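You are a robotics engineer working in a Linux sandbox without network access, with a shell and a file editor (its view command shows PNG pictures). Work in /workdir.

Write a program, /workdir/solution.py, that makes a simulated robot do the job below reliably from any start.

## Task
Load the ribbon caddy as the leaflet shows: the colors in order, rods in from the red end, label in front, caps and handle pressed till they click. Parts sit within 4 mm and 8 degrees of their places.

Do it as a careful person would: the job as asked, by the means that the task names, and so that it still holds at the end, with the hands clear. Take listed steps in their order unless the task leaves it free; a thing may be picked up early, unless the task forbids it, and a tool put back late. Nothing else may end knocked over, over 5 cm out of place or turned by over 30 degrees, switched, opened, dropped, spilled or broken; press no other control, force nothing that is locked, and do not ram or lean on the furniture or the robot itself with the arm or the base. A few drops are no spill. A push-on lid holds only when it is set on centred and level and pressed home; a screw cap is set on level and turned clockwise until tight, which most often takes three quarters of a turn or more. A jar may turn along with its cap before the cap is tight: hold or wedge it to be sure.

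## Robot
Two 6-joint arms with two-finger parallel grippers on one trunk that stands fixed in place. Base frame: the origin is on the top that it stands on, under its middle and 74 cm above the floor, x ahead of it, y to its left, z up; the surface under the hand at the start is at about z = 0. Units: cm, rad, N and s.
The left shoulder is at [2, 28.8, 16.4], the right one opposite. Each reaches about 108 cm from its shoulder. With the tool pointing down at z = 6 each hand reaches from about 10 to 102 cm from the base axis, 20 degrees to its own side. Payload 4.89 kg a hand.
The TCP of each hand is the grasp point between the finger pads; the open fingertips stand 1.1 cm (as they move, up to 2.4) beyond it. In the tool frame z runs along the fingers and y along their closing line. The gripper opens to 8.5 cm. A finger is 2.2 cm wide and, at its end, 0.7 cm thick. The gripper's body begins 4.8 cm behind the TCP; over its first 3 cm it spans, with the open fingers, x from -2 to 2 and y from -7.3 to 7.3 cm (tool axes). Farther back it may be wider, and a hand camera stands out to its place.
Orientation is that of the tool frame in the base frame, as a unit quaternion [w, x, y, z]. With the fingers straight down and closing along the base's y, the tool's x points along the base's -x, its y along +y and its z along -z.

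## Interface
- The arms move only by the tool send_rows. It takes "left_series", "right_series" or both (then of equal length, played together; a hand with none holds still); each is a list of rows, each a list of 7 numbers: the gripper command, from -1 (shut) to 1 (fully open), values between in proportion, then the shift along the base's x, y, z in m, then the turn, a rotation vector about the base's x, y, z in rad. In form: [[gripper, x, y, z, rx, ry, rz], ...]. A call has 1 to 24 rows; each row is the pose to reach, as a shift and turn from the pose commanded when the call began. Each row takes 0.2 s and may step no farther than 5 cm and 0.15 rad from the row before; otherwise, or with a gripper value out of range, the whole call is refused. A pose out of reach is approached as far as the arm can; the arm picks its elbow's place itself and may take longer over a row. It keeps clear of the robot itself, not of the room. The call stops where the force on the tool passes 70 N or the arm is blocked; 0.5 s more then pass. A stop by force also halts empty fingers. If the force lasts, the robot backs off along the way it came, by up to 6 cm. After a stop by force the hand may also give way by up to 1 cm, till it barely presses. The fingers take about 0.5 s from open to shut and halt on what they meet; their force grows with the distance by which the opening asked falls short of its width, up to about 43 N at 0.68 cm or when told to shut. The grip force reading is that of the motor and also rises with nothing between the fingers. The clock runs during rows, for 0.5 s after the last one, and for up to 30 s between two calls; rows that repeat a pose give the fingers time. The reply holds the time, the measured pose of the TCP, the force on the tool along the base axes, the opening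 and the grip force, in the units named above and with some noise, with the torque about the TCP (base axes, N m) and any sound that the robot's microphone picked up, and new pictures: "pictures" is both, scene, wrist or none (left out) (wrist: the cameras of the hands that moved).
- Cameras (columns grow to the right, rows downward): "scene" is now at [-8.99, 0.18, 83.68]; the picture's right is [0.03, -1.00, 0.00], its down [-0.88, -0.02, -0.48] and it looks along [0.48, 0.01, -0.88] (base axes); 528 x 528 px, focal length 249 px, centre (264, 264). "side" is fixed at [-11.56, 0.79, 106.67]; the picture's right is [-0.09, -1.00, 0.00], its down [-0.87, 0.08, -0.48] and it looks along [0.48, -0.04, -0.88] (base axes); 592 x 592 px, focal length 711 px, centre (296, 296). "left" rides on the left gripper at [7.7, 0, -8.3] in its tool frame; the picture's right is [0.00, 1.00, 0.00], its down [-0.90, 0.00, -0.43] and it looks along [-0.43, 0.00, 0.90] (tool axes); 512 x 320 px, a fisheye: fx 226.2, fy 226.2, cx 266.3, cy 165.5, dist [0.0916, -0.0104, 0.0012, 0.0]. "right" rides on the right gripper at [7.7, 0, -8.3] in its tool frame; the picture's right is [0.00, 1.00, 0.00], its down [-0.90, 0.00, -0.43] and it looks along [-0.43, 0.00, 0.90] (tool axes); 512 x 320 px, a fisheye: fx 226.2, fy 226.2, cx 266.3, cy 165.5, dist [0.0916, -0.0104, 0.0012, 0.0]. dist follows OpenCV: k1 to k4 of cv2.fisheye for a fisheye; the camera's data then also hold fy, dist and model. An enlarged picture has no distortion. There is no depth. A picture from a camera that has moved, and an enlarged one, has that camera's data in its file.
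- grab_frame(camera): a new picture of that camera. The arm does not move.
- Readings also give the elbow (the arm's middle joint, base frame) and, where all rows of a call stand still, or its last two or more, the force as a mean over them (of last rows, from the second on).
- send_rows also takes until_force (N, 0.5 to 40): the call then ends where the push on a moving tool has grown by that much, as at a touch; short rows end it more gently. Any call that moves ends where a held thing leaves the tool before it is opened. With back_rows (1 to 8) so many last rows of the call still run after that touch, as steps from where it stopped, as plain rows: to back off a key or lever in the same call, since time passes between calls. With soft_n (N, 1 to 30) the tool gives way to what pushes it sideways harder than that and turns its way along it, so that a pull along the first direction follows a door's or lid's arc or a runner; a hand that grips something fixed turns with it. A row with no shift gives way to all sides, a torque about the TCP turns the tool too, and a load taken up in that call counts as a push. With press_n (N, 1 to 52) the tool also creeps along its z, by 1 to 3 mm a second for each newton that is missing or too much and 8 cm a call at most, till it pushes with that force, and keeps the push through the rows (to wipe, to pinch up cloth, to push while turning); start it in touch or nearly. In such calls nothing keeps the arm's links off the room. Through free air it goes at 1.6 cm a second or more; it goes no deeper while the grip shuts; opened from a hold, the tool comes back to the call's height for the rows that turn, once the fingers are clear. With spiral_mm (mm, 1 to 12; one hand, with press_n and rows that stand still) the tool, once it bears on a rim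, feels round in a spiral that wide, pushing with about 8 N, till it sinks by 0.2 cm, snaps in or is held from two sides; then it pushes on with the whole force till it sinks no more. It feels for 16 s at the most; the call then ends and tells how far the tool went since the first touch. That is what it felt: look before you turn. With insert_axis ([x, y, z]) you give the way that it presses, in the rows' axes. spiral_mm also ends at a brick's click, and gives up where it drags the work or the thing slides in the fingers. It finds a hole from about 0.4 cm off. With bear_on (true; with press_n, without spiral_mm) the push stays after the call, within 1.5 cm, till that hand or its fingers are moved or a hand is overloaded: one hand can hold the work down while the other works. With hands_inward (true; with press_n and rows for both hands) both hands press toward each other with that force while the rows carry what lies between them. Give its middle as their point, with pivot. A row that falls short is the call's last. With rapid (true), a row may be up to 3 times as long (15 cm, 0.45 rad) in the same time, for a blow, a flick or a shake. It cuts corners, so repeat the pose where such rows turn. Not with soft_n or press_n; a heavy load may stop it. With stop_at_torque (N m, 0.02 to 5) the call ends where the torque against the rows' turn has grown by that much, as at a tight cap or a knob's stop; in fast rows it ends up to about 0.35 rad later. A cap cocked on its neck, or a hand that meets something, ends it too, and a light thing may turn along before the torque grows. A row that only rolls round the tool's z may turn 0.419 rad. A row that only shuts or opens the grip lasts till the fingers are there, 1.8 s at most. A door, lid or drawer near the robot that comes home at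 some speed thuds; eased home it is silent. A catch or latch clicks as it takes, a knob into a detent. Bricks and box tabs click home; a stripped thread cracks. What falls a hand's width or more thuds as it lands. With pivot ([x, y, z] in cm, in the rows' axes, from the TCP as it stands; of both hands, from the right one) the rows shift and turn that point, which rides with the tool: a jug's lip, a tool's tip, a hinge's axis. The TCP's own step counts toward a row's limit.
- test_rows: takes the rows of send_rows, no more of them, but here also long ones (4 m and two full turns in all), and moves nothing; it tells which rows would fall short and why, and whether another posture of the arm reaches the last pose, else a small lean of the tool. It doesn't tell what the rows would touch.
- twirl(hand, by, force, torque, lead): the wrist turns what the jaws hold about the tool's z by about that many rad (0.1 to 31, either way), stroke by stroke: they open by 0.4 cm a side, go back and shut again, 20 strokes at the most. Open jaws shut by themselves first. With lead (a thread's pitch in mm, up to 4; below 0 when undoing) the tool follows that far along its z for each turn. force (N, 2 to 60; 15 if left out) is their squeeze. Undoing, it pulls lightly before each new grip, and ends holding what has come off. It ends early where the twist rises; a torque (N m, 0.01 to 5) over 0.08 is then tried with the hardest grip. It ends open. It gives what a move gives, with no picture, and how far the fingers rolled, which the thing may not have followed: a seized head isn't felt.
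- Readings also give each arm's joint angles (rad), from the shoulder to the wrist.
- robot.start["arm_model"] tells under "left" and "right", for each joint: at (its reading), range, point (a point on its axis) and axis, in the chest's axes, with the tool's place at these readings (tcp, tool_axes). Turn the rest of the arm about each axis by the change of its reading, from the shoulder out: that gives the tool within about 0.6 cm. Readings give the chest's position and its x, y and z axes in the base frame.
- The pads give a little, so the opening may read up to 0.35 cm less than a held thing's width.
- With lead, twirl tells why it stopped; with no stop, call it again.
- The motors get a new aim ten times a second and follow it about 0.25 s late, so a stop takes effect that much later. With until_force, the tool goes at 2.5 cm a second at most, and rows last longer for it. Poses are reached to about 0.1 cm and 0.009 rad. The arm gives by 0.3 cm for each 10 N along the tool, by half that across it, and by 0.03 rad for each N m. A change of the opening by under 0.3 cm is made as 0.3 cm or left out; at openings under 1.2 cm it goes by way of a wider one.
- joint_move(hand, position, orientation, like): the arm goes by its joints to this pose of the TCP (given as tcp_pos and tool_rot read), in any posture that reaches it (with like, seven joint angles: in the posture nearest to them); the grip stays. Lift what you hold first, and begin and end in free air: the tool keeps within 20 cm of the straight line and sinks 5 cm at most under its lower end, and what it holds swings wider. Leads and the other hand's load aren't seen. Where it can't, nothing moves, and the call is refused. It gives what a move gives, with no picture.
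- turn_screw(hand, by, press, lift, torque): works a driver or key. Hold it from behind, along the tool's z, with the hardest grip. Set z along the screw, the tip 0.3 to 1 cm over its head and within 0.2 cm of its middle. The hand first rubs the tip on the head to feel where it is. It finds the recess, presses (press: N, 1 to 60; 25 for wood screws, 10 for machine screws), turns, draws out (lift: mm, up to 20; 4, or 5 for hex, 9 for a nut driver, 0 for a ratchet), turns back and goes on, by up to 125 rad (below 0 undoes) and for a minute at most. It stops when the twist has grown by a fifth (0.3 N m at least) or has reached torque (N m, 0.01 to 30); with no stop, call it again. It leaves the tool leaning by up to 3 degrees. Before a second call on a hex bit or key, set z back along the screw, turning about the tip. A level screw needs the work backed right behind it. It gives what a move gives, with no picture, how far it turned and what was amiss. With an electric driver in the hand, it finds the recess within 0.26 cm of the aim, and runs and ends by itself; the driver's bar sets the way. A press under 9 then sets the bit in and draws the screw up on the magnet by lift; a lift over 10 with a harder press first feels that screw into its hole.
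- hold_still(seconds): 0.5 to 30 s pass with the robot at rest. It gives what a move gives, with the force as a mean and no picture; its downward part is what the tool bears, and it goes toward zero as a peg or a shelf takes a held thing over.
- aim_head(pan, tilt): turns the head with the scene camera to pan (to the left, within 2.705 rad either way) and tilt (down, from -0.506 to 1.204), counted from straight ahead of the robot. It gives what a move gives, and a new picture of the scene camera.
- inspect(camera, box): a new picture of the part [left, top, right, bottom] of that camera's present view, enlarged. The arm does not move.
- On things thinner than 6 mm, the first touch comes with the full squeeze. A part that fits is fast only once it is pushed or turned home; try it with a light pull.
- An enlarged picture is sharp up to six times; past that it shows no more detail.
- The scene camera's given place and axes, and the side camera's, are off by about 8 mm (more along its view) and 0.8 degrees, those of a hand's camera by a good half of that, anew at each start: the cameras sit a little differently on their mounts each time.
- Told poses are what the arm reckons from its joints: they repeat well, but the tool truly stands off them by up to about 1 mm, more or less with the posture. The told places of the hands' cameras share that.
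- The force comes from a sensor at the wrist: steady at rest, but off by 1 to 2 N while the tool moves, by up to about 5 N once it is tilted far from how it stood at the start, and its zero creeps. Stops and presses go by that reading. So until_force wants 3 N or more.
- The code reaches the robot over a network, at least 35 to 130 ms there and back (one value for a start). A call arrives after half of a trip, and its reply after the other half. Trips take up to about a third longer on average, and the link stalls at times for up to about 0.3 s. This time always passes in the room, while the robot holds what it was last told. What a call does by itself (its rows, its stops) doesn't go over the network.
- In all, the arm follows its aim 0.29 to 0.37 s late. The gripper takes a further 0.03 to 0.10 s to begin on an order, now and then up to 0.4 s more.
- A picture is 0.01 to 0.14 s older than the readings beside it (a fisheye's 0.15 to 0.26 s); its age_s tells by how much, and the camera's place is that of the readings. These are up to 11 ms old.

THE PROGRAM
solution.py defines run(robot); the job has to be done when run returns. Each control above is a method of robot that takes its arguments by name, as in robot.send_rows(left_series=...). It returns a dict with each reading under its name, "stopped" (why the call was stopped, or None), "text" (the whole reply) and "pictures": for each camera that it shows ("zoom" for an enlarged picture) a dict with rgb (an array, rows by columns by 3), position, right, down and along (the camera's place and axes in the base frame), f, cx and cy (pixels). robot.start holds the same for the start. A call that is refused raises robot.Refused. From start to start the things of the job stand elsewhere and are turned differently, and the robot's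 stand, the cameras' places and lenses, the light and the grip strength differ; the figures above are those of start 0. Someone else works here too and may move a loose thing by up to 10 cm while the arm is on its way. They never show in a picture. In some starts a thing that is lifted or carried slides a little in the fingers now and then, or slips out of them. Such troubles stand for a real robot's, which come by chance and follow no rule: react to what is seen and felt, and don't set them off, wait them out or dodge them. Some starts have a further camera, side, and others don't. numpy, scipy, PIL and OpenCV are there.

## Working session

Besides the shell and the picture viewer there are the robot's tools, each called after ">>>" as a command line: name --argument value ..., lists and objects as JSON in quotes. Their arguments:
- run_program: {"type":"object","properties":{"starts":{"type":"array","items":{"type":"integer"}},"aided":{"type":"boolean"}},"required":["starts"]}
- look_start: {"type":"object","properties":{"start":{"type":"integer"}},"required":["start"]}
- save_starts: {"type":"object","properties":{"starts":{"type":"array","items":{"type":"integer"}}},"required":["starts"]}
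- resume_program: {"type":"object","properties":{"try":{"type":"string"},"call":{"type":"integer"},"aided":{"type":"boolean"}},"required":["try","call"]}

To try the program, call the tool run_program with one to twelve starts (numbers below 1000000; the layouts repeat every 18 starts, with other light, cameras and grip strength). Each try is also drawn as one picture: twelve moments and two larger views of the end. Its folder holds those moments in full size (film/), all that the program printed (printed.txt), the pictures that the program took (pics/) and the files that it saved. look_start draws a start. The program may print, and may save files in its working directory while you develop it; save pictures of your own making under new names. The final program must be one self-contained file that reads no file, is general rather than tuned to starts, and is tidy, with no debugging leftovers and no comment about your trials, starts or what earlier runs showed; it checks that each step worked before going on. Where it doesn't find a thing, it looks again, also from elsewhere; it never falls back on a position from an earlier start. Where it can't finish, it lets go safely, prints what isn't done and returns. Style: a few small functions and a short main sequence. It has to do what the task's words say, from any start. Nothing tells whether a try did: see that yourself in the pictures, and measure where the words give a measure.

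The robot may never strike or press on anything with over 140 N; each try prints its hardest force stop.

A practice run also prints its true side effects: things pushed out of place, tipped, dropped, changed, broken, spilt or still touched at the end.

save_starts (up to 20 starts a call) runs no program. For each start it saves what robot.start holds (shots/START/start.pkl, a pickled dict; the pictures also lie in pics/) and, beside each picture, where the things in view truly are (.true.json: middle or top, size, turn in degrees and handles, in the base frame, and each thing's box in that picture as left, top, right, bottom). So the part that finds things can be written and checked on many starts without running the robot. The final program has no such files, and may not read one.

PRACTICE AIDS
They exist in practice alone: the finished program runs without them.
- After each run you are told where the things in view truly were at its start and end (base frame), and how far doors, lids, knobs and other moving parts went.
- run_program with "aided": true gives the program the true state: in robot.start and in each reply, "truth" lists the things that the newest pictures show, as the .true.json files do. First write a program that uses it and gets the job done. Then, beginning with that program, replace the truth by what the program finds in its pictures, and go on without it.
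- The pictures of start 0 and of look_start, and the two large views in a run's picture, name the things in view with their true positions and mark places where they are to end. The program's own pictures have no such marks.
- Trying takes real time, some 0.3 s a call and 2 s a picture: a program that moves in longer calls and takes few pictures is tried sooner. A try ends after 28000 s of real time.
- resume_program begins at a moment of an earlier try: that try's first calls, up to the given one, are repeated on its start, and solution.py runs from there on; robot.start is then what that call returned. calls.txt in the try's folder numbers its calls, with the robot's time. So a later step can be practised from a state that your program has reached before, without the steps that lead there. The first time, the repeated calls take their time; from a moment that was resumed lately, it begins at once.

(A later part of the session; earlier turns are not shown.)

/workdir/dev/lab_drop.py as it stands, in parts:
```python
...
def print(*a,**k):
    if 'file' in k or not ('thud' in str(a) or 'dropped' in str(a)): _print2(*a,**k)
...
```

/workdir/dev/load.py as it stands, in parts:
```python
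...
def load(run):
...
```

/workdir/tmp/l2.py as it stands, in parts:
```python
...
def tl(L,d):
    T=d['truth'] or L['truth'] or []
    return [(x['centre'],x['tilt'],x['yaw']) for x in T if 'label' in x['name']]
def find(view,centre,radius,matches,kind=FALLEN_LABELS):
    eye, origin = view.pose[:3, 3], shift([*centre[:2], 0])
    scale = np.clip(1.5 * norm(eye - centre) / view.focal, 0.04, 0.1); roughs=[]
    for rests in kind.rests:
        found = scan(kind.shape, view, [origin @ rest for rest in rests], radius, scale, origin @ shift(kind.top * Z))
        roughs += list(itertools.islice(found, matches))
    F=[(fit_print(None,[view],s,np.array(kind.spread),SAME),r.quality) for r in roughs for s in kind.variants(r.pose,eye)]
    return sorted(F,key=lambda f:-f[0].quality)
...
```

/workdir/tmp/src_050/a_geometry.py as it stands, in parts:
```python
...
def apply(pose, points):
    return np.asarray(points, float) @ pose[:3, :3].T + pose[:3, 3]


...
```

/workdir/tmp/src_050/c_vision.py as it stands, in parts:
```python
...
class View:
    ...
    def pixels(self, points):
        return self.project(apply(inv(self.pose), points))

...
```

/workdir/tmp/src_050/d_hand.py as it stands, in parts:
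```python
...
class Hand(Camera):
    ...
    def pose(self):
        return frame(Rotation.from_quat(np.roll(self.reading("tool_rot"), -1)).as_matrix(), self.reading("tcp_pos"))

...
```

```bash
cd /workdir && cat tmp/l2.py; echo ------; cat dev/hooks.py; echo ------; cat dev/lab2.py; echo -----; cat dev/load.py; echo ----; cat dev/lab_drop.py; diff tmp/src_050/e_parts.py src/e_parts.py; diff tmp/src_050/b_parts.py src/b_parts.py
```

```text
exec(open('/workdir/dev/load.py').read())
import time
from scipy.ndimage import map_coordinates, gaussian_filter
FACE = np.stack(np.meshgrid(0, np.linspace(-2.8, 2.8, 71), np.linspace(-1.7, 1.7, 43)), -1)[:, 0]
def label_ink():
    y, z = abs(FACE[..., 1]), FACE[..., 2]
    frame_line = abs(np.maximum(y - 2.59, abs(z) - 1.49)) < 0.04
    return frame_line + (np.hypot(y, z + 0.77) < 0.27) + 0.3 * ((y < 1.9) & (abs(z - 0.4) < 0.4))
INK=label_ink()
def fit_print(_shape, views, guess, spread, axes):
    view = views[0]
    redness = np.minimum(np.log(view.smooth + 5) @ [1, -2, 1] - np.log(view.white) @ [.5, -1, .5], 0.6)
    def posed(x):
        motion = twist(x * spread)
        return shift(motion[:3, 3]) @ placed(motion @ guess, guess[:3, 3])
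    face = FACE + math.copysign(0.1, apply(inv(guess), view.pose[:3, 3])[0]) * X
    def pattern(image, blur):
        image = gaussian_filter(image, blur).ravel()
        return unit(image - image.mean()+1e-9)
    def misses(x, blur):
        seen = map_coordinates(redness, np.moveaxis(view.pixels(apply(posed(x), face)), 2, 0)[::-1], order=1, mode="nearest")
        return np.r_[pattern(seen, blur) - pattern(INK, blur), 0.03 * x]
    x = np.zeros(6)
    for blur in (3, 1.5, 1):
        x = least_squares(misses, x, args=(blur,), max_nfev=12).x
    return Fit(posed(x), 1 - (misses(x, 1)[:-6] ** 2).sum() / 2)
def tl(L,d):
    T=d['truth'] or L['truth'] or []
    return [(x['centre'],x['tilt'],x['yaw']) for x in T if 'label' in x['name']]
def find(view,centre,radius,matches,kind=FALLEN_LABELS):
    eye, origin = view.pose[:3, 3], shift([*centre[:2], 0])
    scale = np.clip(1.5 * norm(eye - centre) / view.focal, 0.04, 0.1); roughs=[]
    for rests in kind.rests:
        found = scan(kind.shape, view, [origin @ rest for rest in rests], radius, scale, origin @ shift(kind.top * Z))
        roughs += list(itertools.islice(found, matches))
    F=[(fit_print(None,[view],s,np.array(kind.spread),SAME),r.quality) for r in roughs for s in kind.variants(r.pose,eye)]
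    return sorted(F,key=lambda f:-f[0].quality)
ims=[]
for run,sel in [('042_start%d'%k,lambda V:V[-1:]) for k in range(108,116)]+[('050_start406',lambda V:[d for d in V if d['call'] in (665,668,671,701,710)]),('052_start406',lambda V:V[2:3])]:
    L=load(run)
    for d in sel(L['views']):
        v=d['view']; close=d['tag']!='regard'; t0=time.time()
        T=tl(L,d) or [([21.1,-15.2,1.7],117,-90)]; c=np.array(T[0][0]) if close and T else d['point']
        F=find(v,c,1.7 if close else 12,1 if close else 2)
        print(run,d['call'],d['tag'],T,'%.1fs'%(time.time()-t0)); 
        for f,q in F[:4]: print('      %.2f (%.2f)'%(f.quality,q),f.pose[:3,3].round(2),round(angle(f.pose[:3,2],Z)))
        im=overlay(v,[(LABEL,F[0][0].pose)],2)
        if not close and T:
            q=(v.pixels(np.array([T[0][0]]))[0]*2).astype(int); im=np.pad(im,((200,200),(200,200),(0,0)))[q[1]+50:q[1]+350,q[0]+50:q[0]+350]
        ims.append(cv2.resize(im,(400,400),interpolation=cv2.INTER_AREA))
while len(ims)%4: ims.append(ims[0]*0)
cv2.imwrite('tmp/a.png',np.vstack([np.hstack(ims[k:k+4]) for k in range(0,len(ims),4)]))
------

# ================= development hooks
import pickle as _pickle, inspect as _inspect, traceback as _tb
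_TR=[]; _LOG=[]; _TAG=['']; _N=[0]; _B=[None]
np.set_printoptions(precision=2,suppress=True,linewidth=200)
_look=Camera.look
def _truth(b):
    T=b.readings.get('truth'); return T['things'] if isinstance(T,dict) else T
def _look2(self,point,span,blockers=()):
    v=_look(self,point,span,blockers); b=self.bench
    _LOG.append(dict(tag=_inspect.stack()[1].function,step=_TAG[0],call=_N[0],cam=self.name,rgb=v.rgb,pose=v.pose,focal=v.focal,centre=v.centre,blockers=[tuple(x) for x in v.blockers],point=np.array(point),
        truth=_truth(b),tools={h.name:h.pose for h in b.hands},grips={h.name:h.grip for h in b.hands},openings={h.name:h.reading('opening') for h in b.hands},caddy=getattr(self,'caddy',None),time=b.readings['time_s'],corr=self.correction,white=self.white))
    return v
Camera.look=_look2
_call=Bench.call
def _call2(self,control,**k):
    _N[0]+=1; _B[0]=self
    r=_call(self,control,**k)
    if control=='test_rows' and 'fall short' in r['text']:
        h=self.left if 'left_series' in k else self.right
        _TR.append(dict(call=_N[0],hand=h.name,q=h.reading('joint angles'),pose=h.pose,rows=list(k.values())[0],text=r['text'],other=self.other(h).reading('joint angles')))
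    snd=[(a,r[a]) for a in r if 'sound' in a or 'heard' in a]
    if snd: print('  [%d] sound'%_N[0],snd)
    if r.get('stopped') and 'as much as' not in r['stopped']: print('  [%d] stopped'%_N[0],r['stopped'])
    return r
Bench.call=_call2
def _state(b):
    return dict(caddy=b.caddy,fixtures=[tuple(x) for x in b.fixtures],parts=[(p.pose,p.place,p.seated) for p in b.parts],call=_N[0],
        hands=[dict(correction=h.correction,white=h.white,caddy=h.caddy,width=h.width,grip=h.grip,held_width=h.held_width,picked_at=h.picked_at,mount=h.mount,load=b.parts.index(h.load) if h.load else None) for h in b.hands])
_STATES={}
def _mark(b,name):
    _TAG[0]=name; _STATES[name]=_state(b); print('== %s call %d t %.0f'%(name,_N[0],b.readings['time_s']))
def _save(b,robot):
    st={k:v for k,v in b.robot.start.items()}
    _pickle.dump(dict(views=_LOG,tests=_TR,caddy=b.caddy,states=_STATES,start=st,truth=_truth(b)),open('log.pkl','wb'))
def _wrap(name,after):
    f=globals()[name]
    def g(*a,**k):
        r=f(*a,**k); after(r,*a,**k); return r
    globals()[name]=g
_OUT=open('trace.txt','w')
def _t(*a): print('[%d]'%_N[0],*a,file=_OUT,flush=True)
_cl=check_load
def check_load(hand,*a,**k):
    g=hand.grip; r=_cl(hand,*a,**k); _t('load',hand.name,'moved',(hand.grip-g)[:3,3],np.degrees(rotvec(hand.grip@inv(g))),'at',hand.grip[:3,3]); return r
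_sc=sight_cap
def sight_cap(hand):
    g=hand.grip; _sc(hand); _t('load cap moved',(hand.grip-g)[:3,3])
_fing=Hand.fingers
def _fing2(self,w):
    r=_fing(self,w)
    if w==0: _t('shut',self.name,r,self.reading('finger_force'))
    return r
Hand.fingers=_fing2
_push=Hand.push
def _push2(self,goal,*a,**k):
    r=_push(self,goal,*a,**k); _t('push',self.name,_inspect.stack()[1].function,'left %.2f'%r,'F',np.array(self.reading('wrist_force'))); return r
Hand.push=_push2
_wrap('refit_caddy',lambda r,v,g:_t('caddy %.2f'%r.quality,(r.pose-g)[:3,3],'%.2f'%np.degrees(rotvec(r.pose@inv(g))[2])))
_fit=fit
def fit(*a,**k):
    r=_fit(*a,**k)
    if _inspect.stack()[1].function=='check_seat': _t('seat %.2f %.2f'%(r.quality,apart(r.pose,a[2])))
    return r
_wrap('sight_tip',lambda r,*a:_t('tip',r))
_wrap('locate',lambda r,s,v,g,*a,**k:_t('locate',[n for n,x in globals().items() if x is s][0],'%.2f'%r.quality,(r.pose-g)[:3,3]))
_wrap('take_stock',lambda r,b:_t('missing',[p.name for p in b.parts if p.pose is None]))
_print=print
def print(*a,**k):
    if 'file' in k: return _print(*a,**k)
    _t(*a)
    if not str(a[0]).startswith(('==','seat')) and 'snap' not in str(a): _print(_TAG[0],'[%d]'%_N[0],*a)
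_persist=persist
def persist(b,step,*a):
    _mark(b,(a[1][0].name+(str(sum(p.seated for p in a[1])) if len(a[1])>1 else '')) if a else 'stock'); return _persist(b,step,*a)
_run=run
def run(robot):
    try: _run(robot)
    finally: _mark(_B[0],'end'); _save(_B[0],robot); _print('clicks',_B[0].clicks)

_RESUME=None
def _bench(robot,run,name):
    """restore the state of an earlier run"""
    L=_pickle.load(open('/workdir/runs/%s/log.pkl'%run,'rb')); now=dict(robot.start)
    class R:
        start=L['start']
        def __getattr__(s,a): return getattr(robot,a)
    b=Bench(R()); b.readings.update(now); S=L['states'][name]
    b.caddy=S['caddy']; b.fixtures=[Solid(*x) for x in S['fixtures']]
    for p,(a,c,d) in zip(b.parts,S['parts']): p.pose,p.place,p.seated=a,c,d
    for h,s in zip(b.hands,S['hands']):
        for k,v in s.items(): setattr(h,k,v if k!='load' or v is None else b.parts[v])
    _N[0]=S['call']; return b
------
def _lab(b,h):
    h.look(apply(h.pose,3*Z),14)
    return [(t['centre'],t['tilt'],t['yaw']) for t in _truth(b) if 'label' in t['name']]
def run(robot):
    b=_bench(robot,'050_start406','label'); _B[0]=b; h=b.right; b.label.pose=None
    try:
        h.width=7
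        g=pinch(placed(DOWN,[20.7,-15.2,0.95]),0,5.6,0)
        b.travel(h,shift(5*Z)@g); print('short',h.push(g,5)); print('shut',h.fingers(0),h.reading('finger_force'),_lab(b,h))
        h.lift(4); print('lifted',h.fingers(0),_lab(b,h))
        t=shift([6,-9,0])@g; h.move(shift(4*Z)@t); print('down',h.push(shift(-1*Z)@t,3),h.pose[2,3]); h.fingers(7); h.lift(3); r=_lab(b,h); print('laid',r)
        for clear in (-0.08,-0.04,0.0,0.03,0.06):
            c=r[0][0]; g=pinch(placed(turn(Z,r[0][2]+90)@DOWN,[c[0],c[1],0.8]),0,5.6,0)
            h.move(shift(2*Z)@g); s=h.push(shift(-1*Z)@g,4); z=h.pose[2,3]; print('touch tip z',z-fingertip(7),h.reading('wrist_force'))
            h.back_off(fingertip(5.6)-fingertip(7)+clear); print('tip z',h.pose[2,3]-fingertip(5.6),'shut',h.fingers(0),h.reading('wrist_force'))
            h.lift(2); print(clear,'lifted',h.fingers(0),_lab(b,h)); h.lift(-1.8); h.fingers(7); h.lift(3); r=_lab(b,h); print('laid',r)
    finally: _mark(b,'end'); _save(b,robot)
-----
import sys,pickle,glob,os
sys.path.insert(0,'/workdir/dev'); sys.path.insert(0,'/workdir/tmp')
exec(''.join(open(f).read() for f in sorted(glob.glob('/workdir/src/*.py'))))
from viz import overlay, mont
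np.set_printoptions(precision=3,suppress=True,linewidth=200)
def load(run):
    L=pickle.load(open(f'/workdir/runs/{run}/log.pkl','rb'))
    for d in L['views']:
        d['view']=View(d['rgb'],d['pose'],d['focal'],d['centre'],[Solid(*b) for b in d['blockers']])
    W={}
    for d in L['views']:
        if 'white' in d: d['view'].white=d['white']
        elif d['cam']!='scene' and d['tag']!='calibrate' and 'black reel' in L['states']:
            h=d['cam']
            if h not in W:
                S=L['states']['black reel']; corr=S['hands'][h=='right']['correction']
                wall = apply(S['caddy'] @ shift([0, WALL_OUT - 0.5, WALL_TOP]), np.linspace(-6.5 * X, 6.5 * X))
                W[h]=np.nanmedian([e['view'].colour(apply(e['pose']@inv(e['pose']@corr),wall)) for e in L['views'] if e['tag']=='calibrate' and e['cam']==h],axis=0)
            d['view'].white=W[h]
    return L
def recal(L):
    for h in('left','right'):
        V=[d['view'] for d in L['views'] if d['tag'] in('calibrate','cal') and d['cam']==h]
        if not V: continue
        c,s=solve_mount(V,L['caddy'])
        for d in L['views']:
            if d['cam']==h and d['tag'] not in('calibrate','cal'): d['view'].pose=d['view'].pose@inv(d['corr'])@c
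def true_of(d,key):
    return [t for t in (d['truth'] or []) if key in t['name']]
----

# every kind of part is let fall once, somewhere along its carry
_move=Hand.move; _TODO={'rod':1,'cap':1,'handle':1,'label':1}; _RNG=[None]
def _move2(self,*route,**k):
    if self.load and _TODO.get(self.load.name) and not k and sum(apart(a,b) for a,b in itertools.pairwise([self.pose,*route]))>12 and _RNG[0].random()<(.6 if self.load.name!='label' else 1):
        _TODO[self.load.name]-=1; poses=steps([self.pose,*route],2); n=int(_RNG[0].uniform(0.05,.8)*len(poses))
        _move(self,*poses[:n+1:2]); print('let fall',self.load.name,apply(inv(self.caddy),(self.pose@self.grip)[:3,3]).round()); self.fingers(4); self.bench.call('hold_still',seconds=1)
        raise Trouble('dropped')
    return _move(self,*route,**k)
Hand.move=_move2
_persist2=persist
def persist(b,step,*a):
    if a and a[1][0].name=='label':
        try: _mark(b,'label'); step(b,*a)
        except Trouble: recover(b); survey(b,b.label.place*(1,1,0)+2*Z,[LABELS])
        return
    try: _persist2(b,step,*a)
    except Trouble as e: print('GAVE UP'); withdraw(b)
_print2=print
def print(*a,**k):
    if 'file' in k or not ('thud' in str(a) or 'dropped' in str(a)): _print2(*a,**k)
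_run2=run
def run(robot):
    _RNG[0]=np.random.default_rng(int(1e4*abs(sum(robot.start['pictures']['scene']['position']))))
    _run2(robot)
60c60,61
<     return is_pale(view.colour(apply(pose, CARD_TOP))) and any(woody) and all(woody) and "label"
---
>     card = [is_pale(view.colour(apply(pose, np.linspace([0, -2.5, z], [0, 2.5, z])))) for z in (-0.7, 1.7)]
>     return all(card) and any(woody) and all(woody) and "label"
63,65c64,73
< def shows_card(view, pose):
<     top = view.colour(apply(pose, CARD_TOP))
<     return is_pale(top) and top[2] > 0.7
---
> def name_fallen_label(view, pose):
>     """Knows the label by its red frame, and its foot by the heart."""
>     face = math.copysign(0.1, apply(inv(pose), view.pose[:3, 3])[0])
> 
>     def redness(half, z):
>         colour = view.colour(apply(pose, np.linspace([face, -half, z], [face, half, z])))
>         return np.log(colour[0] / colour[1]) if colour[2] > 0.85 * colour[1] else -1
> 
>     blank, line, heart, opposite = redness(2.3, 1.2), redness(2.3, 1.49), redness(0.15, -0.75), redness(0.6, 0.75)
>     return abs(blank) < 0.12 and line > blank + 0.05 and not -1 < heart < opposite + 0.1 and "label"
102c110
< LABELS = Kind(STANDING_LABEL, LABEL_CORNERS, name_label, nudged, [spun(shift(2.8 * Z), 180, 6)],
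---
> LABELS = Kind(STANDING_LABEL, LABEL, name_label, nudged, [spun(shift(2.8 * Z), 180, 6)],
103a112,115
> FALLEN_LABELS = Kind(LABEL, LABEL, name_fallen_label, flipped,
>                      [spun(shift(z * Z) @ turn(Y, tilt), 360, 6)
>                       for z, tilt in ((0.7, 90), (1.7, 65), (3.6, 27), (3.3, 0))],
>                      top=2.5, span=14, spread=[0.5, 0.5, 0.7, 0.15, 0.15, 0.05], matches=2)
49,51c49,50
< CARD_TOP = np.linspace([0, -2.5, 1.7], [0, 2.5, 1.7])
< LABEL = Shape([box(*CARD)], box_edges(*CARD), 0.1)
< LABEL_CORNERS = Shape(LABEL.solids, [np.array([(x, y, z) for x in CARD[0]]) for y in CARD[1] for z in CARD[2]], 0.01)
---
> PRINTED_FRAME = box_edges(CARD[0], (-2.63, 2.63), (-1.53, 1.53)) + box_edges(CARD[0], (-2.55, 2.55), (-1.45, 1.45))
> LABEL = Shape([box(*CARD)], box_edges(*CARD) + PRINTED_FRAME, 0.15)
```

```bash
cd /workdir && export OMP_NUM_THREADS=1 OPENBLAS_NUM_THREADS=1 && python3 tmp/l2.py 2>&1 | cut -c1-170 | awk '/start/{print; n=0; next} n<1{print; n++}'; grep -h "let fall label" runs/042_start1*/printed.txt
```

```text
042_start108 714 regard [([18.8, -15.5, 3.5], 27, -90.0)] 4.1s
      0.21 (0.44) [ 15.2  -20.11   1.82] 60
042_start109 733 regard [([27.3, 2.1, 3.8], 27, -90.0)] 3.9s
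      0.78 (0.62) [27.27  2.09  3.94] 27
042_start110 974 regard [([26.6, -0.1, 2.5], 0, -87.0)] 4.1s
      0.30 (0.54) [31.55 10.92  1.67] 55
042_start111 922 regard [([23.9, -10.6, 3.5], 28, -90.0)] 5.4s
      0.25 (0.46) [33.13  1.86 -2.54] 122
042_start112 764 regard [([21.2, 0.3, 4.1], 0, -90.0)] 5.3s
      0.32 (0.47) [30.59  0.6   5.16] 121
042_start113 716 regard [([26.4, 0.4, 4.1], 0, -90.0)] 4.8s
      0.32 (0.53) [35.73  0.73  4.89] 126
042_start114 723 regard [([21.1, -5.2, 1.8], 121, -90.0)] 5.2s
      0.85 (0.77) [21.1  -5.25  2.46] 119
042_start115 848 regard [([23.0, -15.1, 2.8], 0, -91.0)] 4.8s
      0.40 (0.51) [ 22.14 -15.93   5.15] 114
050_start406 665 regard [([21.1, -15.2, 1.7], 117, -90)] 5.4s
      0.86 (0.80) [ 21.11 -15.2    2.4 ] 119
050_start406 668 regard [([21.1, -15.2, 1.7], 117, -90)] 5.4s
      0.86 (0.79) [ 21.09 -15.23   2.43] 119
050_start406 671 examine [([21.1, -15.2, 1.7], 117, -90)] 2.3s
      0.85 (0.77) [ 21.26 -15.37   2.34] 120
050_start406 701 regard [([21.1, -15.2, 1.7], 117, -90)] 4.1s
      0.33 (0.60) [32.52 11.71 -1.4 ] 115
050_start406 710 regard [([21.1, -15.2, 1.7], 117, -90)] 4.4s
      0.86 (0.79) [ 21.1  -15.24   2.41] 120
052_start406 645 _lab [([27.2, -24.2, 0.9], 90, -90.0)] 1.8s
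      0.87 (0.76) [ 27.1  -24.26   1.28] 91
label [698] let fall label [-10. -14.  14.]
label [717] let fall label [-8.  0. 12.]
label [958] let fall label [-8. -2.  7.]
label [906] let fall label [-10. -13.  14.]
label [748] let fall label [-8. -2. 14.]
label [700] let fall label [-8. -2. 14.]
label [707] let fall label [-12. -17.   9.]
```

View /workdir/tmp/a.png

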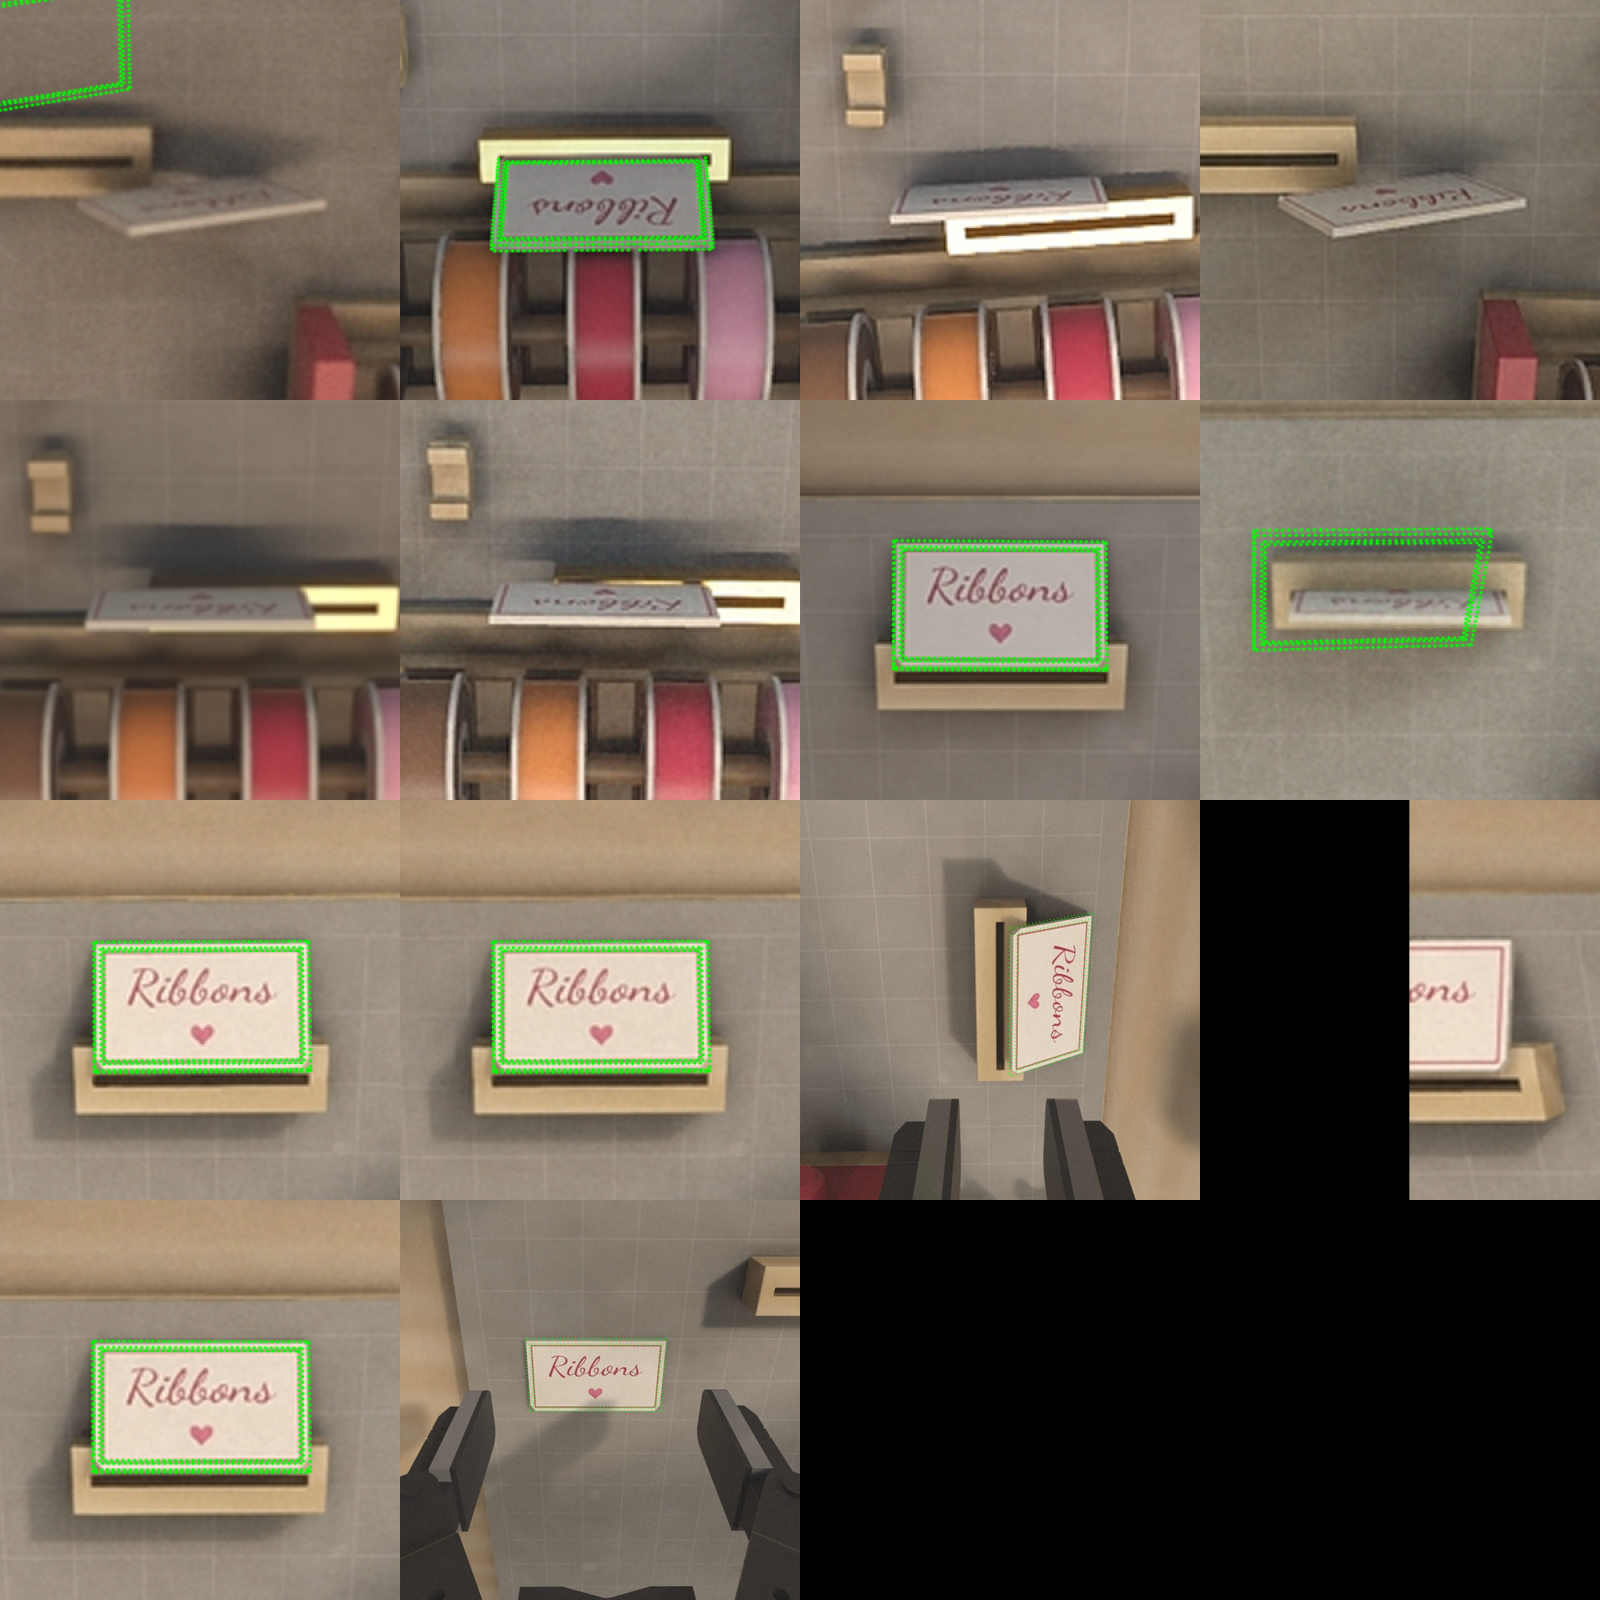

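```bash
cd /workdir && export OMP_NUM_THREADS=1 OPENBLAS_NUM_THREADS=1 && cat > tmp/l3.py <<'EOF'
src=open('/workdir/tmp/l2.py').read()
exec(src[:src.index('ims=[]')])
L=load('052_start406'); d=L['views'][2]; v=d['view']; T=tl(L,d); print(T)
F=find(v,np.array(T[0][0]),1.7,1); p=F[0][0].pose; print(p)
f=math.copysign(0.1, apply(inv(p), v.pose[:3, 3])[0])
ys=np.arange(-3.1,3.1,0.005); zs=np.arange(2,-2,-0.005)
G=np.stack([np.full((len(zs),len(ys)),f),*np.meshgrid(ys,zs)],-1)
px=v.pixels(apply(p,G)).astype(np.float32)
im=cv2.remap(v.rgb,px[...,0],px[...,1],cv2.INTER_CUBIC)
cv2.imwrite('tmp/a.png',im[...,::-1])
g=im[...,1].astype(float)
a=g[int(0.8/0.005):int(1.0/0.005)].mean(0); b=g[:,int(0.8/0.005):int(1.0/0.005)].mean(1)
for name,prof,xs in(('y',a,ys),('z',b,zs)):
    for sl in (slice(0,140),slice(-140,None)):
        print(name,[(round(x,2),int(q)) for x,q in zip(xs[sl][::8].tolist(),prof[sl][::8])])
EOF
python3 tmp/l3.py
```

```text
[([27.2, -24.2, 0.9], 90, -90.0)]
[[  0.013   0.006  -1.     27.099]
 [  0.007  -1.     -0.006 -24.261]
 [ -1.     -0.007  -0.013   1.279]
 [  0.      0.      0.      1.   ]]
y [(-3.1, 123), (-3.06, 121), (-3.02, 119), (-2.98, 119), (-2.94, 120), (-2.9, 119), (-2.86, 116), (-2.82, 108), (-2.78, 120), (-2.74, 190), (-2.7, 188), (-2.66, 191), (-2.62, 186), (-2.58, 93), (-2.54, 136), (-2.5, 192), (-2.46, 188), (-2.42, 190)]
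y [(2.4, 199), (2.44, 197), (2.48, 204), (2.52, 148), (2.56, 95), (2.6, 186), (2.64, 200), (2.68, 194), (2.72, 205), (2.76, 136), (2.8, 78), (2.84, 91), (2.88, 102), (2.92, 113), (2.96, 118), (3.0, 120), (3.04, 123), (3.08, 122)]
z [(2.0, 114), (1.96, 116), (1.92, 114), (1.88, 111), (1.84, 107), (1.8, 105), (1.76, 115), (1.72, 124), (1.68, 128), (1.64, 180), (1.6, 187), (1.56, 186), (1.52, 187), (1.48, 126), (1.44, 103), (1.4, 180), (1.36, 188), (1.32, 188)]
z [(-1.3, 198), (-1.34, 198), (-1.38, 205), (-1.42, 178), (-1.46, 117), (-1.5, 149), (-1.54, 205), (-1.58, 203), (-1.62, 205), (-1.66, 171), (-1.7, 128), (-1.74, 128), (-1.78, 132), (-1.82, 132), (-1.86, 132), (-1.9, 131), (-1.94, 132), (-1.98, 133)]
```

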